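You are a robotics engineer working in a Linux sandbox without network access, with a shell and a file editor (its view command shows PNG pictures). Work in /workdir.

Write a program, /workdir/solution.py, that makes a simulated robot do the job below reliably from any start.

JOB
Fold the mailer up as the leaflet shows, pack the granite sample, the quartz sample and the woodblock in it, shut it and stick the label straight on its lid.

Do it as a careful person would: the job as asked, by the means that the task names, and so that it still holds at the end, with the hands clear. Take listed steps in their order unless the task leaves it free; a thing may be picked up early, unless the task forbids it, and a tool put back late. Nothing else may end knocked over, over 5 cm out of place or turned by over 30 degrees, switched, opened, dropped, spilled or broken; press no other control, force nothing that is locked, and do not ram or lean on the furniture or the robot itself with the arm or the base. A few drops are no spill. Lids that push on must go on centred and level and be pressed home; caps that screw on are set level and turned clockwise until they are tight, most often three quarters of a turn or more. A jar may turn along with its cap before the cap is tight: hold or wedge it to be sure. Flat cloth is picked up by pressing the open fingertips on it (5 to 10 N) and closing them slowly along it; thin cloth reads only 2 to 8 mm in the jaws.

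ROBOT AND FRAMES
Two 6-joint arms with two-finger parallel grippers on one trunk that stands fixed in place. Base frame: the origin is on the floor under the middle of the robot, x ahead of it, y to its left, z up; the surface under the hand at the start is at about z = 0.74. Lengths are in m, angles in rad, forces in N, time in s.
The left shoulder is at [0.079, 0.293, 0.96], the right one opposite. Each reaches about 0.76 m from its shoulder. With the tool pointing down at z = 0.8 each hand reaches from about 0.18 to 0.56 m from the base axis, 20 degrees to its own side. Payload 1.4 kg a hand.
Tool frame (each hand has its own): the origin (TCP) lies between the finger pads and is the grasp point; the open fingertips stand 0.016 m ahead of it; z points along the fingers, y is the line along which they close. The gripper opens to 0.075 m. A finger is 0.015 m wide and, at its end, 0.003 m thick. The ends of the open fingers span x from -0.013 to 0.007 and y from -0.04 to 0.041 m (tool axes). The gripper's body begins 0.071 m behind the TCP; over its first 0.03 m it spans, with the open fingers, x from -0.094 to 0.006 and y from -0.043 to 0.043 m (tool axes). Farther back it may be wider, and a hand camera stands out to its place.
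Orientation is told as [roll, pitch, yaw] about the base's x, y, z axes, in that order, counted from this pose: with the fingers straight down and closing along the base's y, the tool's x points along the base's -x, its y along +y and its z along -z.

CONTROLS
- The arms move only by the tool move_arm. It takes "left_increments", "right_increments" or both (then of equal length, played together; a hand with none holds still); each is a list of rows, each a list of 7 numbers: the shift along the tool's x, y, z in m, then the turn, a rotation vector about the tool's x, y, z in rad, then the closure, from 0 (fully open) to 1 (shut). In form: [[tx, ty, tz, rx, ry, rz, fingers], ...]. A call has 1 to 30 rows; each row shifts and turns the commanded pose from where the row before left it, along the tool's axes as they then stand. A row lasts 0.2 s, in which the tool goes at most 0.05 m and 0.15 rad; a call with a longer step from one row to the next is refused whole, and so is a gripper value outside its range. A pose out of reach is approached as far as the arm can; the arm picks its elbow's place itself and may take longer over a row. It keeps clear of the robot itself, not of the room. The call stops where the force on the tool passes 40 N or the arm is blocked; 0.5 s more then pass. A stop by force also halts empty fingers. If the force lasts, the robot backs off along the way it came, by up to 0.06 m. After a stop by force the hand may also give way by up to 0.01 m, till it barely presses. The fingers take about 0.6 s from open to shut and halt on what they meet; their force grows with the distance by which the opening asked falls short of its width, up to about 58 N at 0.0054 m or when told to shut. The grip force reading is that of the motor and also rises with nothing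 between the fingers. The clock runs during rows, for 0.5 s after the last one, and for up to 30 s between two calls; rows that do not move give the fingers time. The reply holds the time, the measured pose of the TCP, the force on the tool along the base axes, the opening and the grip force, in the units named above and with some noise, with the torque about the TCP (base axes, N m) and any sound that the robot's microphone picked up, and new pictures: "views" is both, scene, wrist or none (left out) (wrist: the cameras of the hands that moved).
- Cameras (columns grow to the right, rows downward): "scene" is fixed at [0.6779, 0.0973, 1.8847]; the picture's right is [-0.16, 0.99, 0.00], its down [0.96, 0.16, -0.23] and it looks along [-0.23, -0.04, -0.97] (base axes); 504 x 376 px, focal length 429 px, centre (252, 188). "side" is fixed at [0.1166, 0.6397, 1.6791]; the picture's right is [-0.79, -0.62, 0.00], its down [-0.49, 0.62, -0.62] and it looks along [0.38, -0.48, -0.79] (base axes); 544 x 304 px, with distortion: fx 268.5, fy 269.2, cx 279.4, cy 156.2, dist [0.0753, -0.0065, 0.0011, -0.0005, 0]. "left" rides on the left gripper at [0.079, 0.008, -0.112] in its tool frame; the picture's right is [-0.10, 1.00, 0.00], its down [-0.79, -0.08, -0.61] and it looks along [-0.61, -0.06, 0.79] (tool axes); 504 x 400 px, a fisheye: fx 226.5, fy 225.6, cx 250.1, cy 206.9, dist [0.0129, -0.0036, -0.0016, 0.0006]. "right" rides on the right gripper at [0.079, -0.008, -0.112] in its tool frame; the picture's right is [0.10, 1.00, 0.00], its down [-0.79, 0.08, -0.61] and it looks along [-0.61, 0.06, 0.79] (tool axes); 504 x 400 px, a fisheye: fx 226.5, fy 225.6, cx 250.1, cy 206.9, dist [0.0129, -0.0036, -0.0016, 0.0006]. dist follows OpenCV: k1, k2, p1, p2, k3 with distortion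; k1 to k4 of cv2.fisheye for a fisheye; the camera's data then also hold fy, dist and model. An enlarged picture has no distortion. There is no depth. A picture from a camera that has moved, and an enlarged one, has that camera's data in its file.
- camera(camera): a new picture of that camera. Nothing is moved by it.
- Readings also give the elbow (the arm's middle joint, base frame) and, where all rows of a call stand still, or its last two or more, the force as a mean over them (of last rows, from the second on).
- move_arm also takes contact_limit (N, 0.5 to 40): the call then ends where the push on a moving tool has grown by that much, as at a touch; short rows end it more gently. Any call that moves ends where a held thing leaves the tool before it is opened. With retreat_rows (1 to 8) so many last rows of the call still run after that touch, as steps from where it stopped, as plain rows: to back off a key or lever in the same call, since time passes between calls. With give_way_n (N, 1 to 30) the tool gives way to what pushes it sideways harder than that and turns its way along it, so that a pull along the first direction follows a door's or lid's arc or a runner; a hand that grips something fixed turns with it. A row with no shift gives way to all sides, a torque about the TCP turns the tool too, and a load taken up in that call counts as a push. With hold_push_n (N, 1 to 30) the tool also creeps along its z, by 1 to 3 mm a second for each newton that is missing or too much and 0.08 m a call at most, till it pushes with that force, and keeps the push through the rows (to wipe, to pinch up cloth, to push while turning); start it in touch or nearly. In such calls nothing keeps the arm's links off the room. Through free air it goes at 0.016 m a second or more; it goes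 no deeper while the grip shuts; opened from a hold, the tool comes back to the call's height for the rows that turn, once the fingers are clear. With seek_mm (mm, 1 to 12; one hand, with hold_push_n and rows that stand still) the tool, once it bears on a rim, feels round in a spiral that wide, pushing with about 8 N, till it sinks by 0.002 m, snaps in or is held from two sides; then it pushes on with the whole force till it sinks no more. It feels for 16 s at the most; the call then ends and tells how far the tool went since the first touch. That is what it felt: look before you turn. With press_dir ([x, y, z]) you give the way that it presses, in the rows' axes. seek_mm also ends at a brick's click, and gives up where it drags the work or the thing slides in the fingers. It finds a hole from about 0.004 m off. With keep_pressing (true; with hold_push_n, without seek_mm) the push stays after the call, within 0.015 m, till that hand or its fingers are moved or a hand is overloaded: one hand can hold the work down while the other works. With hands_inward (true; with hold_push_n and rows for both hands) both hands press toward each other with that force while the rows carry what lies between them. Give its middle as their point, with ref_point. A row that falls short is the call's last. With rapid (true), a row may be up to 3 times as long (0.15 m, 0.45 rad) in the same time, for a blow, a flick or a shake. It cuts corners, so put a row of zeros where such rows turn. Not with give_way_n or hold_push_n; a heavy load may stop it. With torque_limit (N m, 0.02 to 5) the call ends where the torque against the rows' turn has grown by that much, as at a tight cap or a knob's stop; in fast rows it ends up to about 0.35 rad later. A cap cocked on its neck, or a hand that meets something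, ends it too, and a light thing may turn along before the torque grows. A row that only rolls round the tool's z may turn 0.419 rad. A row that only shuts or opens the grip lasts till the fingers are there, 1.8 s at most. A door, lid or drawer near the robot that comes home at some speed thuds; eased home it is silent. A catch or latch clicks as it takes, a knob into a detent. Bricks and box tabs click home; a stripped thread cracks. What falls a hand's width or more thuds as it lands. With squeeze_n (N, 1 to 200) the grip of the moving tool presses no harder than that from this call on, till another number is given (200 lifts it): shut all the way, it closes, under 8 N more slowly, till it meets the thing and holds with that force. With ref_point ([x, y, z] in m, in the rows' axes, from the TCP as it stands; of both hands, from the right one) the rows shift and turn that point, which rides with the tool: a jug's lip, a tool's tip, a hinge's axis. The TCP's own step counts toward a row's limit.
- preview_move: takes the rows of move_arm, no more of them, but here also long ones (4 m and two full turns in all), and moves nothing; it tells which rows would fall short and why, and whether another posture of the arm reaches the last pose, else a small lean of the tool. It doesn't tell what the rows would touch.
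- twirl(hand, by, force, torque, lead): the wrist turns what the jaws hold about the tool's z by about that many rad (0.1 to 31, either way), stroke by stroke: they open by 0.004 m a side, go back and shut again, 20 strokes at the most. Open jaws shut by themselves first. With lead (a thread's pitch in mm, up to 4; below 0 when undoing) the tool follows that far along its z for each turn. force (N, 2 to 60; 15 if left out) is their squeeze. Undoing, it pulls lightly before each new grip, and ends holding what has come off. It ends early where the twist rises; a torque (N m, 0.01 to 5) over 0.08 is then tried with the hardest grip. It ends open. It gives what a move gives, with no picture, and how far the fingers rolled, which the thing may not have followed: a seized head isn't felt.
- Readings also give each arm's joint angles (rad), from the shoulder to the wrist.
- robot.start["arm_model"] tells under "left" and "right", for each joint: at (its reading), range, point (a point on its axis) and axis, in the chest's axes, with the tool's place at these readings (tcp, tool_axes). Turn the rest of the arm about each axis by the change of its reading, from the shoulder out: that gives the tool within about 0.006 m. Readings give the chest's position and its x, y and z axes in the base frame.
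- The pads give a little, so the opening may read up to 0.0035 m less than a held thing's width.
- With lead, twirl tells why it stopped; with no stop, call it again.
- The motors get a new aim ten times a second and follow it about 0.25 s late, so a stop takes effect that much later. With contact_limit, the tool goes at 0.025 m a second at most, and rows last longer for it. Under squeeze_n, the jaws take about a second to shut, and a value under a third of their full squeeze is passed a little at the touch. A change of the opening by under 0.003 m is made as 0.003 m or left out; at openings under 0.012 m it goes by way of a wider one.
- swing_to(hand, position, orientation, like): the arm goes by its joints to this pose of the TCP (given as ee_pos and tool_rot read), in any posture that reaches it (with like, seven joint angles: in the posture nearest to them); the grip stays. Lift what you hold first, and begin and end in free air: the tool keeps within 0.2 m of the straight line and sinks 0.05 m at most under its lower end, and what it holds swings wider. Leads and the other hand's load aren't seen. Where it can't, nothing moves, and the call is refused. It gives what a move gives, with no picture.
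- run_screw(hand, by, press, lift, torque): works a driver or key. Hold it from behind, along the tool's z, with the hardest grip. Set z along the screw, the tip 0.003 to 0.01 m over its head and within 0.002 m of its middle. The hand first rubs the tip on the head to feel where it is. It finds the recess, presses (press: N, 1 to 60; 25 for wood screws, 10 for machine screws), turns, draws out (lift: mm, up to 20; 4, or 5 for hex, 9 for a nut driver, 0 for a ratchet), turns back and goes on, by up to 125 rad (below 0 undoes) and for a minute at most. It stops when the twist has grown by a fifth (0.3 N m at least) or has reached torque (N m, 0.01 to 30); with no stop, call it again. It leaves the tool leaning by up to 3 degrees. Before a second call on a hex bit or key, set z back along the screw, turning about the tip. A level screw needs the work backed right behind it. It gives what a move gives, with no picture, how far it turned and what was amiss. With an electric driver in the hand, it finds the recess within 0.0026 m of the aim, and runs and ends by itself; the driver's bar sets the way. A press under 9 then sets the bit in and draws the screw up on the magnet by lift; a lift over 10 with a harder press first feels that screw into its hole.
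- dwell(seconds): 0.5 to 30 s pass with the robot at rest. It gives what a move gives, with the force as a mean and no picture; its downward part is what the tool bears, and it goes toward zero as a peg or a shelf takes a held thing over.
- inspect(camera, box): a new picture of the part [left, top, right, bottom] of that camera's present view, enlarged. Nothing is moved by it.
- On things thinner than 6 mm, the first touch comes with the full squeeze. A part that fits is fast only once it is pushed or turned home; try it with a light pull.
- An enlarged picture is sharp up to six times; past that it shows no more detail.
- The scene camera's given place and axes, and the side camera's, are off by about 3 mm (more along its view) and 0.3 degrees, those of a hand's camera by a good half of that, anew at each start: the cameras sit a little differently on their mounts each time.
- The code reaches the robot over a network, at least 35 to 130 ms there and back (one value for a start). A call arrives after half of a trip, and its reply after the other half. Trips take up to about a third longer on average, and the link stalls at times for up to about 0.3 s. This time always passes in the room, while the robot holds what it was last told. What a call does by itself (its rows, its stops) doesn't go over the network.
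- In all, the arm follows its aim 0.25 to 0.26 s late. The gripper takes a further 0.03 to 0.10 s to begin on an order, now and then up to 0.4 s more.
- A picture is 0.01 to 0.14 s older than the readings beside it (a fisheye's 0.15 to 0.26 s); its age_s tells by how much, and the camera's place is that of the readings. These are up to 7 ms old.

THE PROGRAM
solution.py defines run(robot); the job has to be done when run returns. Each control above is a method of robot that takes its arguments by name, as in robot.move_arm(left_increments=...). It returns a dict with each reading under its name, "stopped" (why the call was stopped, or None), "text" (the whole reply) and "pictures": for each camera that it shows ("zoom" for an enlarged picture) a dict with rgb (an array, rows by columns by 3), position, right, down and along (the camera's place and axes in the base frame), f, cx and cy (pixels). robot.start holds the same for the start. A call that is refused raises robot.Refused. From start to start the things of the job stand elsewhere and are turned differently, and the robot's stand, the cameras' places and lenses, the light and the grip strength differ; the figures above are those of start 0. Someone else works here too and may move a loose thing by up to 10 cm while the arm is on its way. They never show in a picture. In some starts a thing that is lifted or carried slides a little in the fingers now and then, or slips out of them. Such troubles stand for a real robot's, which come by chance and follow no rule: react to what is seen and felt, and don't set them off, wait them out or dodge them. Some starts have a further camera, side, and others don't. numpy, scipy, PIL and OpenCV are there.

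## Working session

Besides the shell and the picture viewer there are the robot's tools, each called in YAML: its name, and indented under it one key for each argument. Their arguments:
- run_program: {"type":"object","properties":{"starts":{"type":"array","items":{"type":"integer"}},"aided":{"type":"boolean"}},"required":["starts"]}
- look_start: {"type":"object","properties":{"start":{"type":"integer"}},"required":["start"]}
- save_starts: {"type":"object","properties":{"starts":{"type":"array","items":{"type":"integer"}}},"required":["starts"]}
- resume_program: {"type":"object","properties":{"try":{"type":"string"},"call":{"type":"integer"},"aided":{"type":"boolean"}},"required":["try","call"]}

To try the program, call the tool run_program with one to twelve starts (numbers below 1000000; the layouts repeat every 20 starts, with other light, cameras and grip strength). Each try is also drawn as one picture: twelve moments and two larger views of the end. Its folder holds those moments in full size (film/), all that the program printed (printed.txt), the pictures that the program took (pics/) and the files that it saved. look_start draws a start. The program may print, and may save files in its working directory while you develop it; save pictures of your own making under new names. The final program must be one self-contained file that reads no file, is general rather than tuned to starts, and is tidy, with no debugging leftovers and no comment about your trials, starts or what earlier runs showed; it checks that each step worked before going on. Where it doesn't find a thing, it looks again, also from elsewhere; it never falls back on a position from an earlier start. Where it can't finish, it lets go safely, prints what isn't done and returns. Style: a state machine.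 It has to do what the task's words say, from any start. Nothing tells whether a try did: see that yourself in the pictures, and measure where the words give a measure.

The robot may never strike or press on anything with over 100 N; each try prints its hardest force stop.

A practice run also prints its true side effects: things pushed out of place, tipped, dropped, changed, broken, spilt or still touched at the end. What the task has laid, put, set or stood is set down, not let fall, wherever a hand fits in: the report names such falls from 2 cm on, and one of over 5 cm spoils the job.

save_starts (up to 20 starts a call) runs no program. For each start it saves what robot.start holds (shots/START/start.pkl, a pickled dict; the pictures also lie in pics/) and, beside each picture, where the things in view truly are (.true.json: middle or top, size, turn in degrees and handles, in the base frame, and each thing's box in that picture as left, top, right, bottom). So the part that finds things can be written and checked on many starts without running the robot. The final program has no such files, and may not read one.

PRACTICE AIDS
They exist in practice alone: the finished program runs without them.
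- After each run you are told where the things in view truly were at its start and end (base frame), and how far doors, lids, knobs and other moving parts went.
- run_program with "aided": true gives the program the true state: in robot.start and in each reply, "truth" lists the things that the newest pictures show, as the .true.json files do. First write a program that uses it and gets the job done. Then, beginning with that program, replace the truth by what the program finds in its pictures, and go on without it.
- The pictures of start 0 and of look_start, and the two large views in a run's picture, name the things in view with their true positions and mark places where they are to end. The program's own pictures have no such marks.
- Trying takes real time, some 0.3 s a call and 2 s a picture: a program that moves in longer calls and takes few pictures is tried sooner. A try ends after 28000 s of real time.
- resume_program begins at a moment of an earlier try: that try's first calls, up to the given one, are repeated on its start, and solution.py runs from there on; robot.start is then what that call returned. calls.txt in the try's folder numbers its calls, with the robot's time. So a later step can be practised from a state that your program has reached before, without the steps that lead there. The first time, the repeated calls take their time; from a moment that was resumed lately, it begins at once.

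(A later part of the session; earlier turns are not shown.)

```bash
cd /workdir; cat src/h_job.py
```

```text
class Job(Bench):
    """The steps of the job. Each state returns the name of the next one."""

    def survey(self):
        self.park(*SIDE)
        self.rig.overview()
        self.mailer = search_blank(self.rig.scene)
        if self.mailer is None:
            raise Trouble("the blank is not to be seen")
        return "calibrate"

    def calibrate(self):
        scene, shots = self.rig.overview(self.mailer.at(0, 47, 0), 0.33), []
        for hand, s in SIDE.items():
            x, y, _ = self.mailer.at(0, 47, 0) - SHOULDER[hand]
            bearing = np.clip(-s * math.degrees(math.atan2(y, x)), 0, 42)
            for swing, heading, tilt, lean, far, z in (
                    (-10, -40, 10, 0, 0.32, 0.84), (0, -15, 30, -20, 0.46, 0.81), (5, 15, 10, 18, 0.38, 0.80),
                    (-10, 60, 30, 0, 0.41, 0.81), (16, 60, 8, -15, 0.35, 0.80), (0, 10, 20, 0, 0.33, 0.84)):
                out = np.array(cos_sin(-s * (bearing + swing))) * min(far, math.hypot(x, y) + 0.04)
                pose = tool(-s * (bearing + swing + heading), tilt, -s * lean)
                self.rig.go({hand: [dict(at=np.r_[SHOULDER[hand][:2] + out, z], tool=pose, gap=0.0)]}, rest=2)
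                shots.append((hand, *self.rig.snap(hand)))
            self.park(hand)
        self.mailer, used = self.rig.calibrate(shots, scene, self.mailer)
        if used < 3:
            raise Trouble("the hand cameras do not find the blank")
        self.edge = near_edge(self.rig.place_scene(self.rig.scene))
        return "to_edge"

    def stroke(self, goal):
        """Slides and turns the flat blank to a pose close by, with a fingertip of each hand pressed on it."""
        start, turn = self.mailer, wrap(goal.yaw - self.mailer.yaw)
        count = math.ceil(max(abs(turn) / 0.06, np.linalg.norm(goal.p - start.p) / 0.012, 3))
        poses = []
        for t in np.linspace(0, 1, count + 1):
            R = rot(EZ, start.yaw + turn * t)
            poses.append(Mailer(start.at(0, 47, 0) * (1 - t) + goal.at(0, 47, 0) * t - R[:, 1] * 47 * MM, R))
        spots = [(s * u, v) for s in (-1, 1) for u, v in ((140, 20), (75, 30), (70, 90), (65, 190))] + [(0, 200)]
        if start.angles["front"] < 5:
            spots += [(-75, -30), (75, -30), (-70, -90), (70, -90), (0, -85)]
        paths = [np.array([pose.at(u, v, CARD + 1) for pose in poses]) for u, v in spots]

        def merit(left, right):
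            reach = max(np.linalg.norm(path - SHOULDER[hand], axis=1).max() for hand, path in zip(SIDE, (left, right)))
            nearest = min(left[:, 0].min(), right[:, 0].min()) - self.edge
            return min((left - right)[:, 1].min() - 0.14, 0.62 - reach, 2 * (nearest - 0.02))

        chosen = dict(zip(SIDE, max(((a, b) for a in paths for b in paths), key=lambda pair: merit(*pair))))
        ways = {}
        for hand, path in chosen.items():
            far = path[np.argmax(np.linalg.norm(path - SHOULDER[hand], axis=1))]
            R = tool(-15 * SIDE[hand], np.interp(np.linalg.norm((far - SHOULDER[hand])[:2]), (0.36, 0.6), (5, 38)))
            ways[hand] = [dict(at=path[0] + 0.09 * EZ, tool=R, gap=0.0, pad=0), dict(at=path[0] + 0.014 * EZ)]
        self.rig.go(ways)
        for hand, path in chosen.items():
            ways[hand] = [dict(at=path[0], pace=0.004), dict(push=-5 * EZ, rows=2)]
            for before, at in zip(path, path[1:]):
                slide = at - before
                ways[hand].append(dict(at=at, push=2.5 * slide / (np.linalg.norm(slide) + 0.002) - 5 * EZ))
        self.rig.go(ways, rest=1)
        self.note("slid")
        for _ in range(3):
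            short = {hand: (path[-1] - self.arms[hand].tip) * (1, 1, 0) for hand, path in chosen.items()}
            if max(map(np.linalg.norm, short.values())) < 0.004:
                break
            self.rig.go({hand: [dict(at=self.arms[hand].aim["at"] + 1.3 * short[hand], rows=2)] for hand in SIDE}, rest=1)
            self.note("slid")
        self.rig.go({hand: [dict(at=np.r_[arm.tip[:2], arm.aim["at"][2]], push=NO_PUSH, rows=2),
                            dict(at=arm.tip + 0.09 * EZ)] for hand, arm in self.arms.items()})
        self.mailer = goal

    def place(self, goal):
        for _ in range(3):
            self.stroke(goal)
            self.hand = "right"
            self.observe("right")
            if abs(wrap(goal.yaw - self.mailer.yaw)) < 0.06 and np.linalg.norm(goal.p - self.mailer.p) < 0.008:
                break

    def to_edge(self):
        self.place(Mailer.lying(self.edge + 0.122 - np.clip(self.edge - 0.175, 0.016, 0.026), self.lane, -math.pi / 2))
        return "front_wall"

    def to_middle(self):
        self.place(Mailer.lying(0.395, self.lane, -math.pi / 2, self.mailer.angles))
        return "ears"

    def hold(self, u, v, push, pose):
        """The helper presses the floor down with its shut fingertips."""
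        z = CARD + 6 * cos_sin(pose[1])[1]
        self.work(helper=land(u, v, z, push, over=self.aim_of(OTHER[self.hand])[2], tool=pose, gap=0, pad=0))
        self.note("hold")

    def pry(self, flap, inward, onward, top, pose=None, spin=0.0):
        """Lifts a flat panel's edge by the friction of an open finger's pad, far enough for a crease to keep some.

        With `spin` the hand, held as `pose`, turns along by that share of the panel's angle."""
        reach, outside = flap.length, flap.at(0, flap.length + 11)
        way = [dict(at=(*outside[:2], 14)), dict(at=(*outside[:2], -1), pace=4), dict(push=(0, 0, -4), rows=2),
               dict(at=flap.at(0, reach + 5, 1.5), push=(0, 0, -2), rows=2),
               dict(at=flap.at(0, reach, 1.5), push=flap.push(0, 4, -2), rows=3),
               dict(push=flap.push(0, inward, -2), rows=3)]
        for a in sweep(0, top, 3)[1:]:
            way.append(dict(at=flap.at(a, reach - 6 * spin * (a / top) ** 2) - (0, 0, 1.5),
                            push=flap.push(a, inward, onward * min(1, 0.3 + a / 13))))
            if spin:
                way[-1]["tool"] = rot(EX, -math.radians(spin * a)) @ tool(*pose)
        self.work(way, rest=2)
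        self.note("pried")
        self.work([dict(push=(0, 0, 0), rows=2), dict(at=flap.at(top, reach + 14), rows=2)], rest=2)

    def fold_over(self, flap, angle, poses, depth, need, last, press=0.0):
        """Takes a free edge onto the pad of an open finger, `depth` above its tip, and lays the panel over to `last`.

        The hand goes from the first of its two poses to the second; `need` is the push that the crease takes."""
        reach, under = flap.length, hand_up(poses[0]) * depth
        edge, beside = flap.at(angle, reach), flap.at(0, reach + 9)
        gaps = self.arms[self.hand].aim["gap"] / MM, 26
        way = [dict(at=(*beside[:2], edge[2] + 12)), dict(at=(*beside[:2], edge[2] - under[2]), pace=6),
               dict(at=edge - under, tool=poses[0], push=flap.push(angle, 2, 0), pace=5), dict(rows=2)]
        for a in sweep(angle, 50, 5)[1:]:
            load = need * min(1, (a - angle) / 15)
            way.append(dict(at=flap.at(a, reach) - under, push=flap.push(a, 2 + 0.6 * load, load),
                            tool=blend(a, (30, 90), poses), gap=np.interp(a, (20, 60), gaps)))
        self.work(way)
        self.note("caught")
        way = [dict(at=flap.at(a, reach - 11, 1.5), push=flap.push(a, 0, 1.2 * need), tool=blend(a, (30, 90), poses), gap=26)
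               for a in sweep(60, last, 9)]
        self.work(way, rest=2)
        self.note("folded")
        if press:
            self.work([dict(push=flap.push(last, 0, press), rows=3)])
            self.rig.wait(15)
        way = [dict(at=flap.at(a, reach - 11, 1.5), push=(0, 0, 0), gap=np.interp(a, (80, 120), (45, 26)))
               for a in sweep(last, 70, 16)]
        self.work(way + [dict(at=(*flap.at(70, reach - 11)[:2], reach + 32))], rest=2)

    def front_wall(self):
        """The front wall, which stands out over the table's edge, is taken from below and bent well over."""
        self.hand = "right"
        lean = np.interp(self.mailer.at(40, -122, 0)[0], (0.175, 0.225), (8, 19))
        self.work([dict(at=(40, -105, 70), tool=(92, 2, 0), pad=1, gap=75), dict(at=(40, -110, 22), tool=(92, 2, -lean))],
                  [dict(at=(-3, 30, 60), tool=(-52, 28, -26), gap=0, pad=0)], rest=2)
        self.observe(self.hand)
        self.hold(-3, 30, 19, (-52, 28, -26))
        self.fold_over(Flap((40, -59, 1.5), (0, -1, 0), 63), 0, [(92, 2, -lean), (90, 35, -18)],
                       min(16, 75 * cos_sin(lean)[1] - 3.5), 3.5, 148, 7.5)
        self.observe(self.hand, {"front": 88})
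        self.work(helper=self.lift_off("left"))
        if self.mailer.angles["front"] < 70:
            raise Trouble("the front wall does not stand")
        return "to_middle"

    def ears(self):
        for self.hand in ("right", "left"):
            self.work([dict(at=(150, -70, 100), tool=(-30, 25, 10), gap=0, pad=0)],
                      [dict(at=(-60, 25, 110), tool=(-95, 38, 0), gap=0, pad=0)], rest=2)
            self.observe(self.hand, {"front": self.mailer.angles["front"]})
            self.hold(-60, 25, 18, (-95, 38, 0))
            self.front_ear()
            self.back_ear()
            if self.hand == "left":
                self.nudge_front()
            self.work(self.lift_off(self.hand), self.lift_off(OTHER[self.hand]))
        return "sides"

    def sides(self):
        for self.hand in ("right", "left"):
            self.work([dict(at=(245, 0, 140), tool=(-18, 8, 8), pad=-1, gap=70)],
                      [dict(at=(-50, 8, 140), tool=(-35, 20, -8), gap=0, pad=0)])
            self.hold(-50, 8, 16, (-35, 20, -8))
            self.side()
            self.work(helper=self.lift_off(OTHER[self.hand], 140))
        return "back_wall"

    def front_ear(self):
        """The shut fingertips swing the ear round, low down so that the soft wall is hardly pushed."""
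        name, wall = self.hand + " front ear", Flap((99.8, -59, 1.5), (0, -1, 0), 63)
        angle = self.mailer.angles["front"]
        flap = Flap(wall.at(angle, 17), (1, 0, 0), 55, wall.along(angle + 90))

        def finger(a, behind=3.5):
            return dict(at=flap.at(a, 42, behind), tool=blend(a, (0, 156), [(-62, 30, 24), (58, 20, 24)]))

        first = finger(0, 16)
        way = [dict(first, at=first["at"] + (0, 0, 70)), first]
        self.work(way + [dict(finger(a), push=flap.push(a, 0, 1.3)) for a in sweep(0, 156, 12)], rest=3)
        self.note("ear folded")
        way = [dict(finger(a), push=(0, 0, 0)) for a in sweep(156, 65, 24)]
        self.work(way + [dict(at=finger(65)["at"] + (10, 0, 75))], rest=2)
        self.observe(self.hand, {name: 82, "front": angle})

    def nudge_front(self):
        """Folding its ears leaves the front wall leaning out; it is held upright for a while."""
        self.work([dict(at=(60, -92, 95), tool=(35, 20, 0), gap=0, pad=0), dict(at=(60, -92, 45)),
                   dict(at=(60, -70, 45), push=(0, 1.2, 0), pace=4)], rest=2)
        self.note("nudged")
        self.rig.wait(10)
        self.work([dict(at=(60, -90, 45), push=(0, 0, 0), pace=4), dict(at=(60, -90, 90)), dict(at=(130, -70, 100))], rest=2)
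        self.observe(self.hand, {"front": 86})

    def back_ear(self):
        name, flap = self.hand + " back ear", Flap((99.8, 85, 1.5), (1, 0, 0), 55.2)
        self.work([dict(at=(166, 85, 90), tool=(-15, 17, 8), pad=-1, gap=50), dict(at=(166, 85, 50))], rest=2)
        self.observe(self.hand)
        for inward in (4, 6):
            self.pry(flap, inward, 0.9, 42)
            self.observe(self.hand, {name: 16})
            if self.mailer.angles[name] > 7:
                break
        else:
            raise Trouble(f"the {name} does not come up")
        angle = self.mailer.angles[name]
        self.fold_over(flap, angle, [(0, 27, 20), (0, 27, 8)], min(15, flap.at(angle, 55)[2] - 3), 0.9, 158)
        self.observe(self.hand, {name: 84})

    def side(self):
        outer, top, pose = self.hand + " outer", self.hand + " top", (-18, 8, 8)
        flap = Flap((103.3, 0, 1.5), (1, 0, 0), 131.2)
        self.work([dict(at=(245, 0, 50))], rest=2)
        self.observe(self.hand)
        for inward in (5, 6):
            self.pry(flap, inward, 0.75, 42, pose, 0.8)
            self.observe(self.hand, {outer: 4, top: 18})
            bend = self.mailer.angles[top] + self.mailer.angles[self.hand + " inner"]
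            u, _, z = self.side_point(self.mailer.angles[outer], bend, 68) - flap.crease
            if z > 6:
                break
        else:
            raise Trouble(f"the {self.hand} side does not come up")
        self.fold_over(Flap(flap.crease, flap.out, math.hypot(u, z) - 1), math.degrees(math.atan2(z, u)),
                       [(0, 24, 25), (0, 24, 14)], min(15, z - 1.5), 0.7, 102 + bend / 2)
        self.observe(self.hand, {outer: 45, top: self.mailer.angles[top]})

    @staticmethod
    def side_point(outer, bend, radius, behind=0.0, v=0.0):
        """A place on a side's inner wall, for the outer wall's angle and the bend at its top."""
        crease = Flap((103.3, v, 1.5), (1, 0, 0), 63).at(outer, 63)
        strip = Flap(crease, (1, 0, 0), 6.9).at(outer + min(bend, 90), 6.9)
        return Flap(strip, (1, 0, 0), 61.3).at(outer + bend, radius - 6.9, behind)

    def back_wall(self):
        self.hand = "right"
        wall = Flap((99.8, 59, 1.5), (0, 1, 0), 63)

        def grip(angle, force=0.0):
            tilt, splay = np.interp(angle, (0, 85), (14, 45)), np.interp(angle, (0, 25, 60, 90), (7, 12, 12, 2))
            lean = splay * cos_sin(angle)[0] / cos_sin(tilt)[0]
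            pose = splay * cos_sin(angle)[1] - lean * cos_sin(tilt)[1], tilt, lean
            return dict(at=wall.at(angle, 45, -44) - 5 * hand_up(pose) + (0.75 * splay, 0, 0), tool=pose,
                        push=wall.push(angle + 44, 0, force))

        first = grip(0)
        self.work([dict(first, at=first["at"] + (0, -20, 70), gap=34, pad=0)],
                  [dict(at=(45, -15, 130), tool=(-10, 24, -26), gap=0, pad=0)], rest=2)
        self.observe(self.hand, {"right back ear": self.mailer.angles["right back ear"]})
        self.hold(45, -15, 20, (-10, 24, -26))
        self.work([dict(first, pace=12)])
        self.work([dict(gap=0, rows=5)], rest=2, squeeze_n=2)
        self.note("gripped")
        force, marks = 6.5, (0, 30, 55, 75, 92, 92, 92)
        for begin, end in zip(marks, marks[1:]):
            way = [grip(a, force) for a in sweep(begin, end, 5)]
            self.work(way, [dict(push=(0, -0.7 * point["push"][1], -20)) for point in way], rest=1)
            self.note("cranked")
            lag = (way[-1]["at"] - self.place_of(self.hand)) @ wall.along(end + 134)
            if end > 90 and lag < 5:
                break
            force = min(force + 0.2 * lag, 12)
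        else:
            raise Trouble("the back wall does not stand up")
        self.work([dict(push=(0, 0, -9), rows=4)], [dict(push=(0, 0, -20), rows=4)], rest=2)
        self.note("pressed")
        self.mailer = self.mailer.folded({"back": 90})
        self.work(helper=[dict(push=(0, 0, 0)), dict(at=(25, -28, 70)), dict(at=(-30, -50, 140))])
        self.note("held", ("right", "left", "side"))
        return "first_side"

    def roll(self):
        """Stands a side up and rolls its inner wall in, until the tabs sit in the floor's slots."""
        outer, top, v = self.hand + " outer", self.hand + " top", -12
        self.work([dict(at=(190, v, 150), tool=(14, 28, 0), pad=1, gap=70)], rest=2)
        self.observe(self.hand, {outer: self.mailer.angles[outer]})
        first, bend = self.mailer.angles[outer], self.mailer.angles[top] + self.mailer.angles[self.hand + " inner"]
        beside = self.side_point(first, bend, 71, 0, v)[0] + 24
        way = [dict(at=(beside, v, 150)), dict(at=(beside, v, self.side_point(first, bend, 46)[2]))]
        way += [dict(at=self.side_point(a, bend, 52, 5, v), push=(-1, 0, 0)) for a in sweep(first, 90, 8)]
        self.work(way, rest=1)
        self.note("stood")

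        def finger(b):
            at, (c, s) = self.side_point(90, b, np.interp(b, (85, 135), (49, 58)), 3, v), cos_sin(b)
            return dict(at=at, gap=min(75, np.interp(b, (125, 160), (125, 107)) - at[0]), push=(-1.6 * c, 0, -1.6 * s),
                        tool=(np.interp(b, (120, 160), (14, 0)), 28, np.interp(b, (50, 85, 115, 160), (0, -9, -9, 0))))

        for begin, end in ((bend, 90), (95, 130), (135, 172)):
            self.work([finger(b) for b in sweep(begin, end, 6)], rest=1)
            self.note("rolling")
        self.work([dict(at=(98, v, 15), pad=0, gap=20, push=(0, 0, 0), rows=3)])
        self.rig.move(self.ways([dict(gap=0, rows=3)], None), rest=2, squeeze_n=25)
        self.note("pinched")
        u = self.place_of(self.hand)[0]
        self.work([dict(gap=30, rows=3), dict(at=(u, -20, 88))])
        self.mailer = self.mailer.folded({outer: 90, top: 70, self.hand + " inner": 110})
        self.seat(u - 1.5)

    def seat(self, u):
        """Presses a rolled side's top, which drives its tabs home."""
        self.work(land(u - 1, -14, 71, 6, 88, tool=(12, 32, 0), gap=0), rest=2)
        self.note("press 6")
        for force in (12, 20):
            self.work([dict(push=(0, 0, -force), rows=2)], rest=3)
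            self.note("press")
        self.mailer = self.mailer.folded({self.hand + " top": 90, self.hand + " inner": 90})

    def first_side(self):
        self.hand = "left"
        self.roll()
        self.work([dict(push=(0, 0, -12))], [dict(push=(0, 0, 0), rows=2)])
        self.work(helper=[dict(gap=34, rows=3), dict(at=(-99.8, -30, 150))])
        self.note("released", ("right", "side"))
        return "second_side"

    def second_side(self):
        self.hand = "right"
        self.roll()
        self.work(self.lift_off("right"), self.lift_off("left"), rest=2)
        self.note("let go", ("left", "right", "side", "scene"))
        return None
```

```bash
cd /workdir; cat src/d_track.py dev.py; cat tools/build.py tools/lg.sh tools/see.py
```

```text
WARMTH_GAP = 0.73


class View(Picture):
    """A picture with its pixels sorted into card (tone near 1) and table (tone near 0)."""

    def __init__(self, data):
        super().__init__(data)
        smooth = cv2.GaussianBlur(self.rgb.astype(np.float32), (0, 0), 0.9)
        warmth = np.log((smooth[..., 0] + 4) / (smooth[..., 2] + 4))
        levels = np.arange(-0.7, 1.0, 0.01)
        counts = np.histogram(warmth[smooth.max(-1) > 35], np.r_[levels, 1.0])[0].astype(np.float32)
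        counts = np.sqrt(cv2.GaussianBlur(counts[None], (0, 0), 4)[0] + 1)
        table = levels[15 + np.argmax(counts[15:75] * counts[88:148])]
        self.red = smooth[..., 0]
        self.tone = ((warmth - table) / WARMTH_GAP).astype(np.float32)
        self.tone[smooth.max(-1) < 14] = 0.5

    def read(self, image, pixels, outside=0.5):
        pixels = pixels.astype(np.float32)
        return cv2.remap(image, pixels[..., 0], pixels[..., 1], cv2.INTER_LINEAR, borderValue=outside)


def outline_points(view, mailer):
    """The points of the mailer's outline in this view: panel, place, pixel, and the picture's outward direction."""
    frames = list(mailer.frames().values())
    R, p = np.array([f[0] for f in frames])[RIM_PANEL], np.array([f[1] for f in frames])[RIM_PANEL]
    middle = p + np.einsum("nij,nj->ni", R[:, :, :2], RIM_PLACE) * MM
    out = np.einsum("nij,nj->ni", R[:, :, :2], RIM_OUT)
    sight = middle - view.position
    sight /= np.linalg.norm(sight, axis=1)[:, None]
    facing = np.einsum("ni,ni->n", R[:, :, 2], sight)
    points = middle - np.sign(facing)[:, None] * R[:, :, 2] * CARD / 2 * MM
    pixels = view.project(points)
    along = view.project(points + np.cross(R[:, :, 2], out) * MM) - pixels
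    across = along[:, ::-1] * (1, -1) / np.maximum(np.linalg.norm(along, axis=1), 1e-9)[:, None]
    across *= np.sign(((view.project(points + out * MM) - pixels) * across).sum(1))[:, None]
    height, width = view.red.shape
    keep = (np.abs(facing) > 0.15) & (sight @ view.axes[2] > 0.3)
    keep &= ((pixels > 4) & (pixels < (width - 5, height - 5))).all(1)
    for beyond in (1.0, 3.2):
        keep[keep] = mailer.covers(view.position, middle[keep] + out[keep] * beyond * MM - view.position)[0] == 255
    return RIM_PANEL[keep], points[keep], pixels[keep], across[keep]


def find_edges(view, pixels, across, reach):
    """How far (px) outward from each pixel the card gives way to the table; nan where it does not."""
    steps = np.arange(-reach - 4, reach + 8.0)
    line = pixels[:, None] + across[:, None] * steps[:, None]
    red, tone = view.read(view.red, line, 0), view.read(view.tone, line)
    n = len(steps) - 11
    drop = (red[:, 2:n + 4] - red[:, 4:n + 6]) / (red[:, 1:n + 3] + 10)
    before, here, after = drop[:, :-2], drop[:, 1:-1], drop[:, 2:]
    table = np.min([tone[:, 4 + k:4 + k + n] for k in range(1, 7)], 0) < 0.25
    good = (here >= before) & (here > after) & (here > 0.07) & (tone[:, 2:2 + n] > 0.72) & table
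    place = steps[4:4 + n] + 0.5 * (before - after) / np.minimum(before - 2 * here + after, -1e-6)
    best = np.argmax(np.where(good, here / (1 + np.abs(place) / reach) ** 2, 0), 1)
    rows = np.arange(len(pixels))
    return np.where(good[rows, best], place[rows, best], np.nan)


def fit_mailer(view, guess, doubt, loose=None, reaches=(24, 16, 10, 6, 4, 3, 3)):
    """Lays the mailer's outline on the picture's.

    doubt: the covariance of the guess's shift and turn; loose: how unsure some creases are (degrees).
    Returns the mailer, what the picture tells of its pose (6 x 6) and how many points of the outline agree."""
    loose = loose or {}
    prior = np.diag(np.r_[np.zeros(6), 1 / np.radians(list(loose.values())) ** 2])
    prior[:6, :6] = np.linalg.inv(doubt)
    x, mailer, told, agreeing = np.zeros(len(prior)), guess, np.zeros_like(prior), 0
    for reach in reaches:
        panel, points, pixels, across = outline_points(view, mailer)
        miss = find_edges(view, pixels, across, reach) if len(pixels) else np.zeros(0)
        seen = np.isfinite(miss)
        if seen.sum() < 12:
            return guess, np.zeros((6, 6)), 0
        panel, points, pixels, across, miss = panel[seen], points[seen], pixels[seen], across[seen], miss[seen]
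        slope = np.stack([((view.project(points + e * 1e-5) - pixels) * across).sum(1) / 1e-5 for e in np.eye(3)], 1)
        J = [*slope.T, *np.cross(points - mailer.p, slope).T]
        frames = mailer.frames()
        for name in loose:
            (R, p), (_, crease, out, _) = frames[name], PANELS[name]
            carried = np.array([name in lineage(n) for n in NAMES])[panel]
            J.append(carried * (np.cross(points - p - R[:, :2] @ crease * MM, slope) @ R @ (out[1], -out[0], 0)))
        J, step = np.array(J).T, np.zeros(len(x))
        for scale in np.geomspace(reach, max(reach / 6, 0.7), 5):
            weight = 1 / (1 + ((miss - J @ step) / scale) ** 2) ** 2
            told = J.T @ (J * weight[:, None]) / (2 * scale) ** 2
            step = np.linalg.solve(told + prior, J.T @ (weight * miss) / (2 * scale) ** 2 - prior @ x)
        x += step
        turn = from_rotvec(x[3:6])
        mailer = Mailer(guess.p + x[:3], turn @ guess.R,
                        {**guess.angles, **{n: guess.angles[n] + math.degrees(a) for n, a in zip(loose, x[6:])}})
        agreeing = int((np.abs(miss - J @ step) < 1.2).sum())
    if loose:
        told = told[:6, :6] - told[:6, 6:] @ np.linalg.solve((told + prior)[6:, 6:], told[6:, :6])
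    return mailer, told, agreeing


def table_map(view, image, low, high, cell, z=TABLE):
    """The picture laid out on a level plane: rows run along x, columns along y."""
    x, y = np.meshgrid(np.arange(low[0], high[0], cell), np.arange(low[1], high[1], cell), indexing="ij")
    return view.read(image, view.project(np.stack([x, y, np.full_like(x, z)], -1)))


def search_blank(view):
    """The flat blank anywhere on the table, or None."""
    cell, low, half = 0.005, np.array([-0.1, -0.6]), 0.32
    tone = table_map(view, view.tone, low, (1.0, 0.85), cell)
    evidence = (tone > 0.7).astype(np.float32) - (tone < 0.3)
    offsets = np.stack(np.meshgrid(*[np.arange(-half, half + 1e-6, cell)] * 2, indexing="ij"), -1) / MM
    best = (-np.inf,)
    for yaw in np.radians(np.arange(0, 360, 4)):
        inside = (panel_at(offsets @ rot(EZ, yaw)[:2, :2]) != 255).astype(np.float32)
        score = cv2.matchTemplate(evidence, 2 * inside - cv2.dilate(inside, np.ones((9, 9))), cv2.TM_CCORR)
        _, top, _, (j, i) = cv2.minMaxLoc(score)
        best = max(best, (top / inside.sum(), *(low + half + np.array([i, j]) * cell), yaw))
    mailer, _, agreeing = fit_mailer(view, Mailer.lying(*best[1:]), lying_doubt(0.01, 0.06), reaches=(6, 4, 3, 3))
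    return Mailer.lying(*mailer.p[:2], mailer.yaw) if best[0] > 0.6 and agreeing > 120 else None


def lying_doubt(shift, turn):
    return np.diag([shift, shift, 1e-5, 1e-5, 1e-5, turn]) ** 2


def near_edge(view):
    """The x of the table's edge before the robot."""
    cell, first = 0.001, 0.12
    tone = np.clip(table_map(view, view.tone, (first, -0.45), (0.42, 0.5), cell), -0.1, 0.45)
    step = np.percentile(tone[:-8] - tone[8:], 55, axis=1)
    weight = np.maximum(step - 0.6 * step.max(), 0) * (np.abs(np.arange(len(step)) - step.argmax()) < 10)
    return first + cell * (4 + weight @ np.arange(len(step)) / weight.sum())


import base64, pickle, time, traceback
np.set_printoptions(precision=1, suppress=True, linewidth=200)
LOG = open("log.txt", "w"); TRACE = open("trace.pkl", "wb")
def log(*a): print(*a, file=LOG, flush=True)
SHORT = {"front": "front wall", "back": "back wall", "lid": "lid", "tuck": "tuck flap"}
for _s in SIDE:
    SHORT.update({_s + " front ear": _s + " front ear", _s + " back ear": _s + " back ear", _s + " outer": _s + " outer wall",
                  _s + " top": _s + " wall top", _s + " inner": _s + " inner wall", _s + " wing": _s + " lid wing"})
def abbr(n): return "".join(w[0] for w in n.split()) if " " in n else n[:4]


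class Tap:
    """Counts calls and keeps the truth."""
    def __init__(s, robot, n=0):
        s.r, s.n, s.start, s.Refused, s.truth, s.t = robot, n, robot.start, robot.Refused, {}, robot.start.get("t", 0)
        s.keep(robot.start); s.job = None
        if "left" not in (s.start.get("pictures") or {}):
            dummy = dict(rgb=np.zeros((4, 4, 3), np.uint8), position=[0, 0, 0], right=[1, 0, 0], down=[0, 1, 0], along=[0, 0, 1], f=1, cx=1, cy=1)
            s.start = {**s.start, "pictures": {"left": dummy, "right": dummy}}
    def keep(s, r):
        if r.get("truth"): s.truth = {e["name"]: e for e in r["truth"]}
        s.t = r.get("t", s.t)
    def __getattr__(s, name):
        def call(**k):
            s.n += 1
            r = getattr(s.r, name)(**k); s.keep(r)
            rec = {q: v for q, v in r.items() if q not in ("pictures",)}
            rec.update(n=s.n, call=name, opts={q: v for q, v in k.items() if "incr" not in q}, cams=list(r.get("pictures") or []))
            j = s.job
            if j and j.mailer: rec.update(mailer=(j.mailer.p, j.mailer.R, dict(j.mailer.angles)), hand=j.hand, scene_error=j.rig.scene_error,
                arms={h: dict(offsets=a.offsets, mount=a.mount, shift=a.shift, camera=a.camera, q=a.true_angles - a.offsets, aim=a.aim) for h, a in j.arms.items()})
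            pickle.dump(rec, TRACE); TRACE.flush()
            if name not in ("camera", "inspect"):
                for l in r["text"].split("\n"):
                    if not l.startswith(("t:", "left_", "right_", "chest")) and "joints allow" not in l and l.strip(): log("   TEXT #%d" % s.n, l[:200])
            return r
        return call


class Dev(Job):
    def __init__(s, robot):
        s.tap = Tap(robot); super().__init__(s.tap); s.tap.job = s
    def true_angles(s):
        return {n: s.tap.truth["mailer " + t]["now"] for n, t in SHORT.items() if "mailer " + t in s.tap.truth}
    def true_pose(s):
        m = s.tap.truth.get("mailer")
        if not m or s.mailer is None: return ""
        return "pose err %s %.1f tilt %s" % ((s.mailer.at(0, 0, 1.5) - m["centre"]) @ s.mailer.R * 1000, math.degrees(wrap(s.mailer.yaw - math.radians(m["yaw"]))), m.get("tilt"))
    def hands(s, only_helper=False):
        out = ""
        for h in (s.hand, OTHER[s.hand]):
            a = s.arms[h]
            if (h == s.hand and not only_helper) or np.any(a.aim["push"]):
                out += " %s %s d%s F%s w%.1f/%.0f" % (h[0], np.round(s.aim_of(h)).astype(int), np.round(s.place_of(h) - s.aim_of(h)).astype(int), np.round(a.push @ s.mailer.R * (-SIDE[s.hand], 1, 1)).astype(int), a.width * 1000, a.reading.get(h + '_finger_force', 0))
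        return out
    def note(s, tag, cams=None):
        if "dry" in s.tap.start: return
        if tag in ("hold", "slid"): return log(tag + s.hands(True))
        angles, pose, first = {}, "", s.tap.n + 1
        for c in cams or (s.hand,):
            if c in SIDE: s.rig.look(c)
            elif c in s.cams:
                pic = Picture(s.cams[c]); p = s.mailer.at(0, 20, 40); u, v = pic.project(p); k = 0.2 * pic.f[0] / np.linalg.norm(p - pic.position); H, W = pic.rgb.shape[:2]
                s.tap.inspect(camera=c, box=[int(max(0, u - k * W / H)), int(max(0, v - k)), int(min(W, u + k * W / H)), int(min(H, v + k))])
            angles.update(s.true_angles()); pose = s.true_pose() or pose
        log("%s #%d t%.0f" % (tag, first, s.tap.t) + s.hands(), "|", " ".join("%s=%.0f" % (abbr(n), a) for n, a in angles.items() if abs(a) > 1 or abs(s.mailer.angles[n]) > 1), "|", pose)
    def observe(s, hand=None, expect=None, *a, **k):
        if "dry" in s.tap.start:
            s.mailer = s.mailer.folded(expect or {}); return 200
        n = super().observe(hand, expect, *a, **k); t = s.true_angles()
        log("  look #%d %s n=%d" % (s.tap.n, hand, n), " ".join("%s %.0f/%s" % (abbr(m), s.mailer.angles[m], "%.0f" % t[m] if m in t else "?") for m in NAMES[1:] if m in (expect or {}) or abs(t.get(m, s.mailer.angles[m]) - s.mailer.angles[m]) > 3), s.true_pose())
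        if CHEAT: s.mailer = s.mailer.folded(t)
        return n
    def save(s, state):
        keep = {k: v for k, v in s.__dict__.items() if k not in ("tap", "rig", "arms", "cams", "mailer", "goal")}
        arms = {h: {k: v for k, v in a.__dict__.items()} for h, a in s.arms.items()}
        for a in arms.values(): a["reading"] = {k: v for k, v in a["reading"].items() if k not in ("pictures", "text", "truth")}
        cams = {c: {k: v for k, v in d.items() if k != "rgb"} | {"shape": np.shape(d["rgb"])} for c, d in s.cams.items()}
        m = s.mailer and (s.mailer.p, s.mailer.R, s.mailer.angles)
        pickle.dump(dict(state=state, n=s.tap.n, t=s.tap.t, keep=keep, arms=arms, cams=cams, mailer=m, scene_error=s.rig.scene_error), open("state_%03d_%s.pkl" % (s.tap.n, state), "wb"))
    def restore(s, d):
        s.__dict__.update(d["keep"]); s.tap.n = d["n"]; s.mailer = Mailer(*d["mailer"]); s.rig.scene_error = d["scene_error"]
        for h, a in d["arms"].items(): s.arms[h].__dict__.update(a)
        s.cams = {c: {**v, "rgb": np.zeros(v["shape"], np.uint8) + 50} for c, v in d["cams"].items()}
        s.rig.scene = View(s.cams["scene"]); s.__dict__.setdefault("lane", 0.06); return START or d["state"]


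LAYOUTS = {(0.40, 0.05): (0.25, 0.04), (0.35, 0.12): (0.19, 0.08), (0.41, 0.06): (0.25, 0.06), (0.45, -0.04): (0.30, -0.03), (0.45, 0.02): (0.24, 0.01),
           (0.46, 0.19): (0.30, 0.10), (0.36, 0.13): (0.22, 0.10), (0.34, 0.09): (0.24, 0.02), (0.43, 0.05): (0.25, 0.0)}
def run(robot):
    job = Dev(robot); state = "survey"
    if "scene" in (robot.start.get("pictures") or {}) and robot.start.get("t", 0) == 0:
        job.cams = {c: d for c, d in robot.start["pictures"].items() if c in ("scene", "side")}
        c = np.array(job.tap.truth["mailer"]["centre"][:2]) if "mailer" in job.tap.truth else np.zeros(2)
        _, job.lane = LAYOUTS[min(LAYOUTS, key=lambda k: np.linalg.norm(c - k))]
    else:
        saved = [pickle.loads(base64.b64decode(b)) for b in SAVED]
        key = lambda r: np.r_[r["left_ee_pos"], r["right_ee_pos"]]
        state = job.restore(min(saved, key=lambda d: np.linalg.norm(key(d["arms"]["left"]["reading"]) - key(robot.start)) if "left_ee_pos" in robot.start else 0))
    try:
        while state and state != STOP:
            log("== %s #%d t%.0f" % (state, job.tap.n, job.tap.t)); state = getattr(job, state)()
            job.tap.dwell(seconds=0.5); job.save(state)
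    except Exception as e:
        log(traceback.format_exc() if not isinstance(e, Trouble) else "TROUBLE %s" % e); print("FAILED in", state, e); job.note("failed", ("left", "right", "side"))
"""build.py [stop=STATE] [cheat=0] [state pkl files...] -> solution.py (dev build)"""
import sys,glob,base64,os
opt=dict(a.split('=',1) for a in sys.argv[1:] if '=' in a)
src=''.join(open(f).read() for f in sorted(glob.glob('/workdir/src/[a-y]_*.py')))
saved=[base64.b64encode(open(a,'rb').read()).decode() for a in sys.argv[1:] if '=' not in a]
src+='\n\nSTART=%r\nSTOP=%r\nCHEAT=%s\nSAVED=%r\n'%(opt.get('start'),opt.get('stop','-'),opt.get('cheat','1'),saved)+open('/workdir/dev.py').read()
if os.path.exists('/workdir/over.py'): src+='\n'+open('/workdir/over.py').read()
open('/workdir/solution.py','w').write(src)
#!/bin/bash
# lg.sh [run dir]: log of the newest run
d=${1:-$(ls -d /workdir/runs/* | tail -1)}; [ -d "$d" ] || d=$(ls -d /workdir/runs/$1* | tail -1); echo $d; cut -c1-300 $d/log.txt | sed 's/pose err//; s/tilt 0$//'
"""see.py cols scale RUN:n,n,.. [RUN:n..] -> view/a.png (pictures by call number)"""
exec(open('/workdir/tools/common.py').read())
cols,scale=int(sys.argv[1]),float(sys.argv[2]);ims=[]
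for a in sys.argv[3:]:
    run,ns=a.split(':');tr=trace(run)
    for n in ns.split(','):
        over=n.endswith('o');r=tr[int(n.rstrip('o'))]
        im=overlay(placed(r),Mailer(*r['mailer']),1,allrim=True) if over else Image.open(r['file']).convert('RGB')
        if r['cams'][0] in SIDE: im=im.rotate(180)
        im=im.resize((int(im.width*scale),int(im.height*scale)),Image.BICUBIC);ImageDraw.Draw(im).text((3,3),'%s #%s %s'%(run,n,r['opts'].get('camera')),fill=(255,255,0));ims.append(im)
W,H=max(i.width for i in ims),max(i.height for i in ims)
M=Image.new('RGB',(W*min(cols,len(ims)),H*-(-len(ims)//cols)))
for k,im in enumerate(ims): M.paste(im,(k%cols*W,k//cols*H))
M.save('/workdir/view/a.png')
```

```bash
cd /workdir; cat tools/dry.py tools/common.py tools/pose.py tools/body.py; tools/lg.sh 034 | cut -c1-260 | tail -30
```

```text
"""dry.py STATE cx cy [yaw=-90] [angles as name:deg ...] [stop=STATE] : runs states without physics, reports tight spots"""
import sys,os,pickle,functools,warnings,inspect as _i
warnings.simplefilter('ignore')
os.makedirs('/tmp/dry',exist_ok=True);os.chdir('/tmp/dry')
exec(compile(open('/workdir/solution.py').read(),'solution.py','exec'));exec(open('/workdir/tools/body.py').read())
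@functools.lru_cache(None)
def cloud(w): return hand_cloud(w*0.001)
def gaps(st):
    C={};B={};out={}
    for h,(p,R,w) in st.items():
        C[h]=cloud(int(round(w*200))*5)@R.T+p;q=solve_arm(h,p,R);out['m'+h[0]]=margin(h,p,R)*1000/17.45
        B[h]=arm_balls(h,q) if q is not None else np.array([[0,0,5.,0]]*9)
        out['cam'+h[0]]=(C[h][-12:,2].min()-0.74)*1000
        allp=np.r_[np.c_[C[h],np.zeros(len(C[h]))],B[h][8:]]
        d=np.maximum(np.abs(allp[:,:3]-[0.0,0,0.865])-[0.13,0.39,0.025],0);out['body'+h[0]]=(np.linalg.norm(d,axis=1)-allp[:,3]).min()*1000
    d=cKDTree(C['left']).query(C['right'],distance_upper_bound=0.06)[0].min()
    for a,b in (('left','right'),('right','left')):
        d=min(d,(cKDTree(C[a]).query(B[b][:,:3])[0]-B[b][:,3]).min())
    d=min(d,(np.linalg.norm(B['left'][:,None,:3]-B['right'][None,:,:3],axis=2)-B['left'][:,None,3]-B['right'][None,:,3]).min())
    out['hh']=d*1000
    return out
_g=np.stack(np.meshgrid(np.arange(-240,240,3.),np.arange(-122,295,3.)),-1).reshape(-1,2);_n=panel_at(_g)
GRID={n:np.r_[_g[_n==i],RIM_PLACE[RIM_PANEL==i]] for i,n in enumerate(NAMES)}
def hand_depth(pts,p,R,w):
    """rough signed distance (mm) of points to the hand"""
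    x,y,z=((pts-p)@R).T;h=TIP-z;ay=np.abs(y)
    x0,t=np.interp(h,FINGER[:,0],FINGER[:,1]),np.interp(h,FINGER[:,0],FINGER[:,2])
    fin=np.max([-h,h-0.08,(x0-x)*0.72,x-0.007,w/2-ay,ay-w/2-t],0)
    body=np.max([0.071-h+0.009,h-0.105,-0.096-x,x-0.007,ay-0.043],0)
    cyl=np.max([0.1-h,h-0.21,np.hypot(x+0.044,y)-0.031],0)
    cam=np.max([np.abs(x-0.088)-0.016,ay-0.019,np.abs(h-0.138)-0.016],0)
    rod=np.max([np.abs(x-0.035)-0.05,ay-0.006,np.abs(h-0.138)-0.006],0)
    return np.min([fin,body,cyl,cam,rod],0)*1000
def touching(m,h,p,R,w,lim=3):
    out={}
    q=solve_arm(h,p,R);B=arm_balls(h,q)[8:] if q is not None else np.zeros((0,4))
    for n,(Rn,pn) in m.frames().items():
        pts=pn+GRID[n]@Rn[:,:2].T*MM;d=hand_depth(pts,p,R,w).min()-1.5
        if len(B) and pts[:,2].max()>0.85: d=min(d,(np.linalg.norm(pts[:,None]-B[:,:3],axis=2)-B[:,3]).min()*1000)
        if d<lim and (pts[:,2].max()>0.75 or d<-3): out[h[0]+':'+abbr(n)]=d
    return out
class Fake:
    class Refused(Exception): pass
    def __init__(s):
        s.start=pickle.load(open('/workdir/shots/2/start.pkl','rb'));s.start['dry']=1
    def dwell(s,**k): return dict(s.start,text='')
    camera=inspect=dwell
def dry_move(s,ways,rest=0,**opt):
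    aims={h:s.arms[h].steps(w) for h,w in ways.items()};n=max(map(len,aims.values()))+rest
    plans={h:s.arms[h].commands(a+a[-1:]*(n-len(a))) for h,a in aims.items()};worst={}
    def keep(d,i):
        for k,v in d.items():
            if v<worst.get(k,(999,))[0]: worst[k]=(v,i)
    for i in range(n):
        for h in ways:
            a=s.arms[h];a.commanded,a.drag,a.aim=plans[h][i]
        if i%STRIDE and i<n-1: continue
        keep({k:v for k,v in gaps({h:(*a.commanded,a.aim['gap']) for h,a in s.arms.items()}).items() if k[:3]!='cam'},i)
        keep({k+('' if k[:3]=='cam' else "'"):v for k,v in gaps({h:(*a.tcp(a.aim),a.aim['gap']) for h,a in s.arms.items()}).items()},i)
        for h in ways:
            if JOB.mailer: keep(touching(JOB.mailer,h,*s.arms[h].tcp(s.arms[h].aim),s.arms[h].aim['gap']),i)
    for h,a in s.arms.items():
        p,R=a.tcp(a.aim);q=solve_arm(h,p,R);P,A,_,_=chain(h,q);q=q+FLEX*(np.cross(A,p-P)@a.aim['push']);p,R=chain(h,q)[2:]
        a.reading={**a.reading,h+'_joint angles':np.insert(q,2,0),h+'_width':a.aim['gap'],h+'_ee_pos':p,h+'_wrist_force':-a.aim['push'],h+'_tool_rot':Rotation.from_matrix(R@DOWN).as_euler('xyz')}
    JOB.tap.t+=0.2*n+0.7
    lim={'m':6,'c':22,'b':28,'h':15}
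    bad=' '.join('%s=%.0f@%d'%(k,v,i) for k,(v,i) in worst.items() if ':' in k or v<lim[k[0]])
    fr=[f for f in _i.stack() if f.filename=='solution.py' and f.function not in ('go','work','move','run')]
    if bad: print('  ','<'.join('%s:%d'%(f.function,f.lineno) for f in fr[:2]),JOB.hand[0],'n=%d'%n,bad)
    return True
Rig.move=dry_move;STRIDE=2
def setup(cx,cy,yaw=-90,angles={}):
    global JOB
    JOB=Dev(Fake());JOB.mailer=None;JOB.edge=cx-0.1;JOB.lane=cy;JOB.park(*SIDE);JOB.mailer=Mailer.lying(cx,cy,math.radians(yaw),angles);JOB.goal=Mailer.lying(cx,cy,-math.pi/2);return JOB
if __name__=='__main__':
    a=sys.argv[1:];opt=dict(x.split('=') for x in a if '=' in x);full={abbr(n):n for n in NAMES}
    for pos in [x for x in a if ',' in x]:
        job=setup(*map(float,pos.split(',')),angles={full[x.split(':')[0]]:float(x.split(':')[1]) for x in a if ':' in x});state=a[0];print('--',pos)
        while state and state!=opt.get('stop'):
            t=job.tap.t;name=state;state=getattr(job,state)();print(name,'%.0f s'%(job.tap.t-t))
import sys,json,pickle,glob,os
_src=''.join(open(_f).read() for _f in sorted(glob.glob('/workdir/src/[a-y]_*.py')));open('/tmp/all.py','w').write(_src);exec(compile(_src,'/tmp/all.py','exec'))
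def to_rpy(R): return Rotation.from_matrix(R @ DOWN).as_euler('xyz')
from PIL import Image,ImageDraw
np.set_printoptions(precision=4,suppress=True,linewidth=200)
def load(f):
    f=f[:-4] if f.endswith('.png') else f
    d=json.load(open(f+'.json'));d['rgb']=np.array(Image.open(f+'.png').convert('RGB'));return Picture(d)
def plane(pic,o,a,b,ra,rb,res,grid=0.01):
    A,B=np.meshgrid(np.arange(ra[0],ra[1],res),np.arange(rb[1],rb[0],-res))
    im=Image.fromarray(pic.sample(o+A[...,None]*a+B[...,None]*b))
    if grid:
        d=ImageDraw.Draw(im,'RGBA')
        for k in range(int(np.ceil(ra[0]/grid)),int(ra[1]/grid)+1):
            x=(k*grid-ra[0])/res;d.line([x,0,x,im.height],fill=(0,255,255,160 if k%5==0 else 50))
            if k%2==0:d.text((x+1,0),str(round(k*grid*1000)),fill=(255,255,0))
        for k in range(int(np.ceil(rb[0]/grid)),int(rb[1]/grid)+1):
            y=(rb[1]-k*grid)/res;d.line([0,y,im.width,y],fill=(0,255,255,160 if k%5==0 else 50))
            if k%2==0:d.text((0,y),str(round(k*grid*1000)),fill=(255,255,0))
    return im
HALF=np.array([(0,-111),(8,-114),(11,-122),(100.5,-122),(100.5,-120.5),(130,-118.5),(155,-104),(155,-61.5),(167,-60.5),(167,-56.5),(234.5,-53.5),(234.5,53.5),(167,56.5),(167,60.5),(155,61.5),(155,104),(130,118.5),(100.5,120.5),(100,126.5),(110,131),(120,139),(130,150),(138,161),(146.5,174),(146.5,211.5),(92.5,230),(92.5,237),(87.5,237),(87.5,272),(86,280),(81,287.5),(74,292.5),(65,294)])*1e-3
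OUT=np.r_[HALF,HALF[::-1]*[-1,1]]
def truth(i):
    th={}
    for f in glob.glob(f'/workdir/shots/{i}/pics/*.true.json'):
        for e in json.load(open(f))['things']: th[e['name']]=e
    return th
def loadv(f):
    f=f[:-4] if f.endswith('.png') else f
    d=json.load(open(f+'.json'));d['rgb']=np.array(Image.open(f+'.png').convert('RGB'));return View(d)
def overlay(v,m,scale=2,guess=None,allrim=False):
    im=Image.fromarray(v.rgb).resize((v.rgb.shape[1]*scale,v.rgb.shape[0]*scale),Image.BICUBIC);d=ImageDraw.Draw(im)
    def dots(px,col):
        for x,y in (px+0.5)*scale-0.5: d.rectangle([x-.5,y-.5,x+.5,y+.5],fill=col)
    if guess: dots(outline_points(v,guess)[2],(255,255,0))
    if allrim:
        fr=list(m.frames().values());dots(v.project(np.array([fr[n][1]+fr[n][0][:,:2]@uv*MM for n,uv in zip(RIM_PANEL,RIM_PLACE)])),(0,255,255))
    _,P,px,ac=outline_points(v,m)
    if len(px):
        e=find_edges(v,px,ac,3);ok=np.abs(e)<1.2;dots(px[ok],(0,255,0));dots(px[~ok],(255,0,0))
    return im
def trace(run):
    """calls of a dev run; pictures get their file as rec['file']"""
    d=glob.glob('/workdir/runs/%s*'%run)[0] if not run.startswith('/') else run;out=[]
    with open(d+'/trace.pkl','rb') as f:
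        while True:
            try: out.append(pickle.load(f))
            except EOFError: break
    fs=[f for f in sorted(glob.glob(d+'/pics/*.png'),key=lambda f:int(os.path.basename(f).split('_')[0]))]
    pics=[r for r in out if r['cams']]
    for r,f in zip(pics[::-1],fs[::-1]):
        assert f.endswith(r['cams'][0]+'.png'),(f,r['cams']);r['file']=f
    return {r['n']:r for r in out}
def placed(rec):
    """the view of a traced picture, where the program took it to be"""
    v=loadv(rec['file']);c=rec['cams'][0]
    if c in SIDE:
        a=Arm.__new__(Arm);a.hand=c;a.home=solve_arm(c,np.array([0.38,0.3*SIDE[c],0.85]),DOWN);a.__dict__.update({k:x for k,x in rec['arms'][c].items() if k!='q'});a.place_view(v,rec['arms'][c]['q'])
    elif rec['opts'].get('camera')=='scene':
        v.position=v.position+rec['scene_error'][:3];v.axes=v.axes@from_rotvec(rec['scene_error'][3:]).T
    return v
__name__='x';exec(open('/workdir/tools/dry.py').read())
def state(job,hand,pt):
    a=job.arms[hand];aim={'pad':0,'push':NO_PUSH,'gap':0.0,**job.to_base(pt)}
    real=(*a.tcp(aim),aim['gap'])
    try: a.aim=aim;cmd=(*a.commands([aim])[0][0],aim['gap'])
    except Trouble: return None
    return real,cmd
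def score(job,act,helper):
    """least gaps (mm, margins in deg) for a pair of waypoints"""
    A,B=state(job,job.hand,act),state(job,OTHER[job.hand],helper)
    if A is None or B is None: return {'reach':-99}
    out={k:v for k,v in gaps({job.hand:A[1],OTHER[job.hand]:B[1]}).items() if k[:3]!='cam'}
    for k,v in gaps({job.hand:A[0],OTHER[job.hand]:B[0]}).items(): out[k]=min(v,out.get(k,999))
    return out
def worst(ds):
    out={}
    for d in ds:
        for k,v in d.items(): out[k]=min(v,out.get(k,999))
    return out
def show(d): return ' '.join('%s=%.0f'%kv for kv in d.items())
JOBS=[setup(cx,cy) for cx,cy in ((0.38,-0.02),(0.38,0.12),(0.445,0.12),(0.445,-0.03))]
JOBS=[setup(cx,cy) for cx,cy in ((0.38,-0.03),(0.405,0.11))]
def clear(job,hand,pt,angles,skip=()):
    st=state(job,hand,pt)
    if st is None: return {'reach':-99}
    return {k:v for k,v in touching(job.mailer.folded(angles),hand,*st[0],lim=15).items() if k[2:] not in skip}
def best_hold(acts,angles,force,box,hands=('right',),n=250,seed=0,bonus=lambda x:0):
    rng=np.random.default_rng(seed);lo,hi=np.array(box,float).T
    def f(x,full=False):
        h=dict(at=(x[0],x[1],2),tool=tuple(x[2:]),push=(0,0,-force));ds=[]
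        for j in JOBS:
            for j.hand in hands:
                ds+=[score(j,a,h) for a in acts]+[clear(j,OTHER[j.hand],h,angles,('floo',))]
        w=worst(ds)
        if full: return w
        return min(v*(2 if ':' in k or k[0]=='m' else 1) for k,v in w.items())+bonus(x)
    bx=(lo+hi)/2;bf=f(bx)
    for i in range(n):
        x=np.clip(bx+rng.normal(size=5)*(hi-lo)*0.25*(1-i/n+0.1)*(rng.random(5)<0.6),lo,hi);v=f(x)
        if v>bf: bx,bf=x,v
    print(np.round(bx),show({k:v for k,v in f(bx,True).items() if v<40}))
from scipy.spatial import cKDTree

TIP = 0.016
FINGER = np.array([[0, -5, 2.5], [20, -23, 7], [30, -33, 9], [52, -54, 19], [68, -94, 26], [80, -94, 27]]) * 1e-3


def hand_cloud(opening, pitch=0.008):
    """Points on the hand's skin in the tool's frame."""
    pts = []
    for h in np.r_[0, 0.004, np.arange(0.008, 0.081, pitch)]:
        x0, t = np.interp(h, FINGER[:, 0], FINGER[:, 1]), np.interp(h, FINGER[:, 0], FINGER[:, 2])
        for x in np.linspace(x0, 0.007, int((0.007 - x0) / pitch) + 2):
            pts += [(x, s * (opening / 2 + y), h) for s in (-1, 1) for y in (0, t / 2, t)]
    pts += [(x, y, h) for x in np.linspace(-0.096, 0.007, 11) for y in np.linspace(-0.043, 0.043, 9) for h in (0.08, 0.105)]
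    pts += [(-0.044 + 0.029 * math.cos(a), 0.029 * math.sin(a), h)
            for a in np.linspace(0, 6.28, 16) for h in np.arange(0.11, 0.17, 0.011)]
    pts += [(-0.093, y, 0.126) for y in (-0.016, 0, 0.016)]
    pts += [(x, 0, 0.138) for x in np.arange(-0.01, 0.08, 0.01)]
    pts += [(0.088 + a, y, 0.138 + b) for a, b in ((0.016, 0), (0, 0.016), (-0.016, 0), (0, -0.016)) for y in (-0.019, 0, 0.019)]
    pts = np.array(pts)
    pts[:, 2] = TIP - pts[:, 2]
    return pts


def arm_balls(hand, q):
    """Centres and radii of balls that cover the arm from its shoulder to its wrist."""
    P, A, _, _ = chain(hand, q)
    balls = []
    for a, b, r in ((P[1], P[2], 0.045), (P[2], P[3], 0.045), (P[3], P[4], 0.045)):
        balls += [(*(a + (b - a) * k), r) for k in np.linspace(0, 1, int(np.linalg.norm(b - a) / 0.03) + 2)]
    balls += [(*(P[4] + A[4] * SIDE[hand] * k), 0.037) for k in (0.03, 0.06)]
    return np.array(balls)
/workdir/runs/034_start2
== first_side #220 t370
  look #222 left n=144 lo 42/?  [-3.9  1.2 -0.7] -0.0 
stood #224 t376 l [ 95 -12 116] d[-3  0  0] F[-2  0  0] w69.3/0 r [-106   18   42] d[-1 -4 -3] F[ 1  0 -9] w2.9/5 | lo=86 lt=19 li=4 rfe=83 rbe=87 ro=42 rt=16 ri=1 |  [-3.9  1.2 -1.7] -0.0 
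rolling #226 t380 l [ 53 -12  68] d[-4  1  0] F[ 0  0 -2] w71.8/1 r [-106   18   42] d[ 0 -3 -2] F[ 0 -1 -9] w2.9/5 | lfe=90 lbe=90 lo=90 lt=82 li=12 rfe=83 rbe=87 ro=42 rt=16 ri=1 |  [-3.9  1.2 -0.7] -0.0 
rolling #228 t382 l [ 56 -12  35] d[-2  1  0] F[ 2  0 -2] w65.9/0 r [-106   18   42] d[-1 -3 -3] F[ 1 -1 -8] w2.9/5 | lfe=89 lbe=90 lo=89 lt=92 li=41 rfe=82 rbe=86 ro=42 rt=16 ri=1 |  [-3.9  1.2 -0.7] -0.0 
   TEXT #229 stopped in row 9 (left hand): the held thing left the tool; the commanded pose is now the measured one
TROUBLE a move was stopped on its way
failed #230 t385 l [ 86 -11  14] d[0 0 0] F[1 0 0] w20.5/1 r [-106   18   42] d[2 1 0] F[ 0 -1  0] w2.9/5 | lfe=89 lbe=89 lo=89 lt=74 li=95 rfe=82 rbe=86 ro=42 rt=16 ri=1 |  [-0.9 -0.9 -1.7] 1.0 
```

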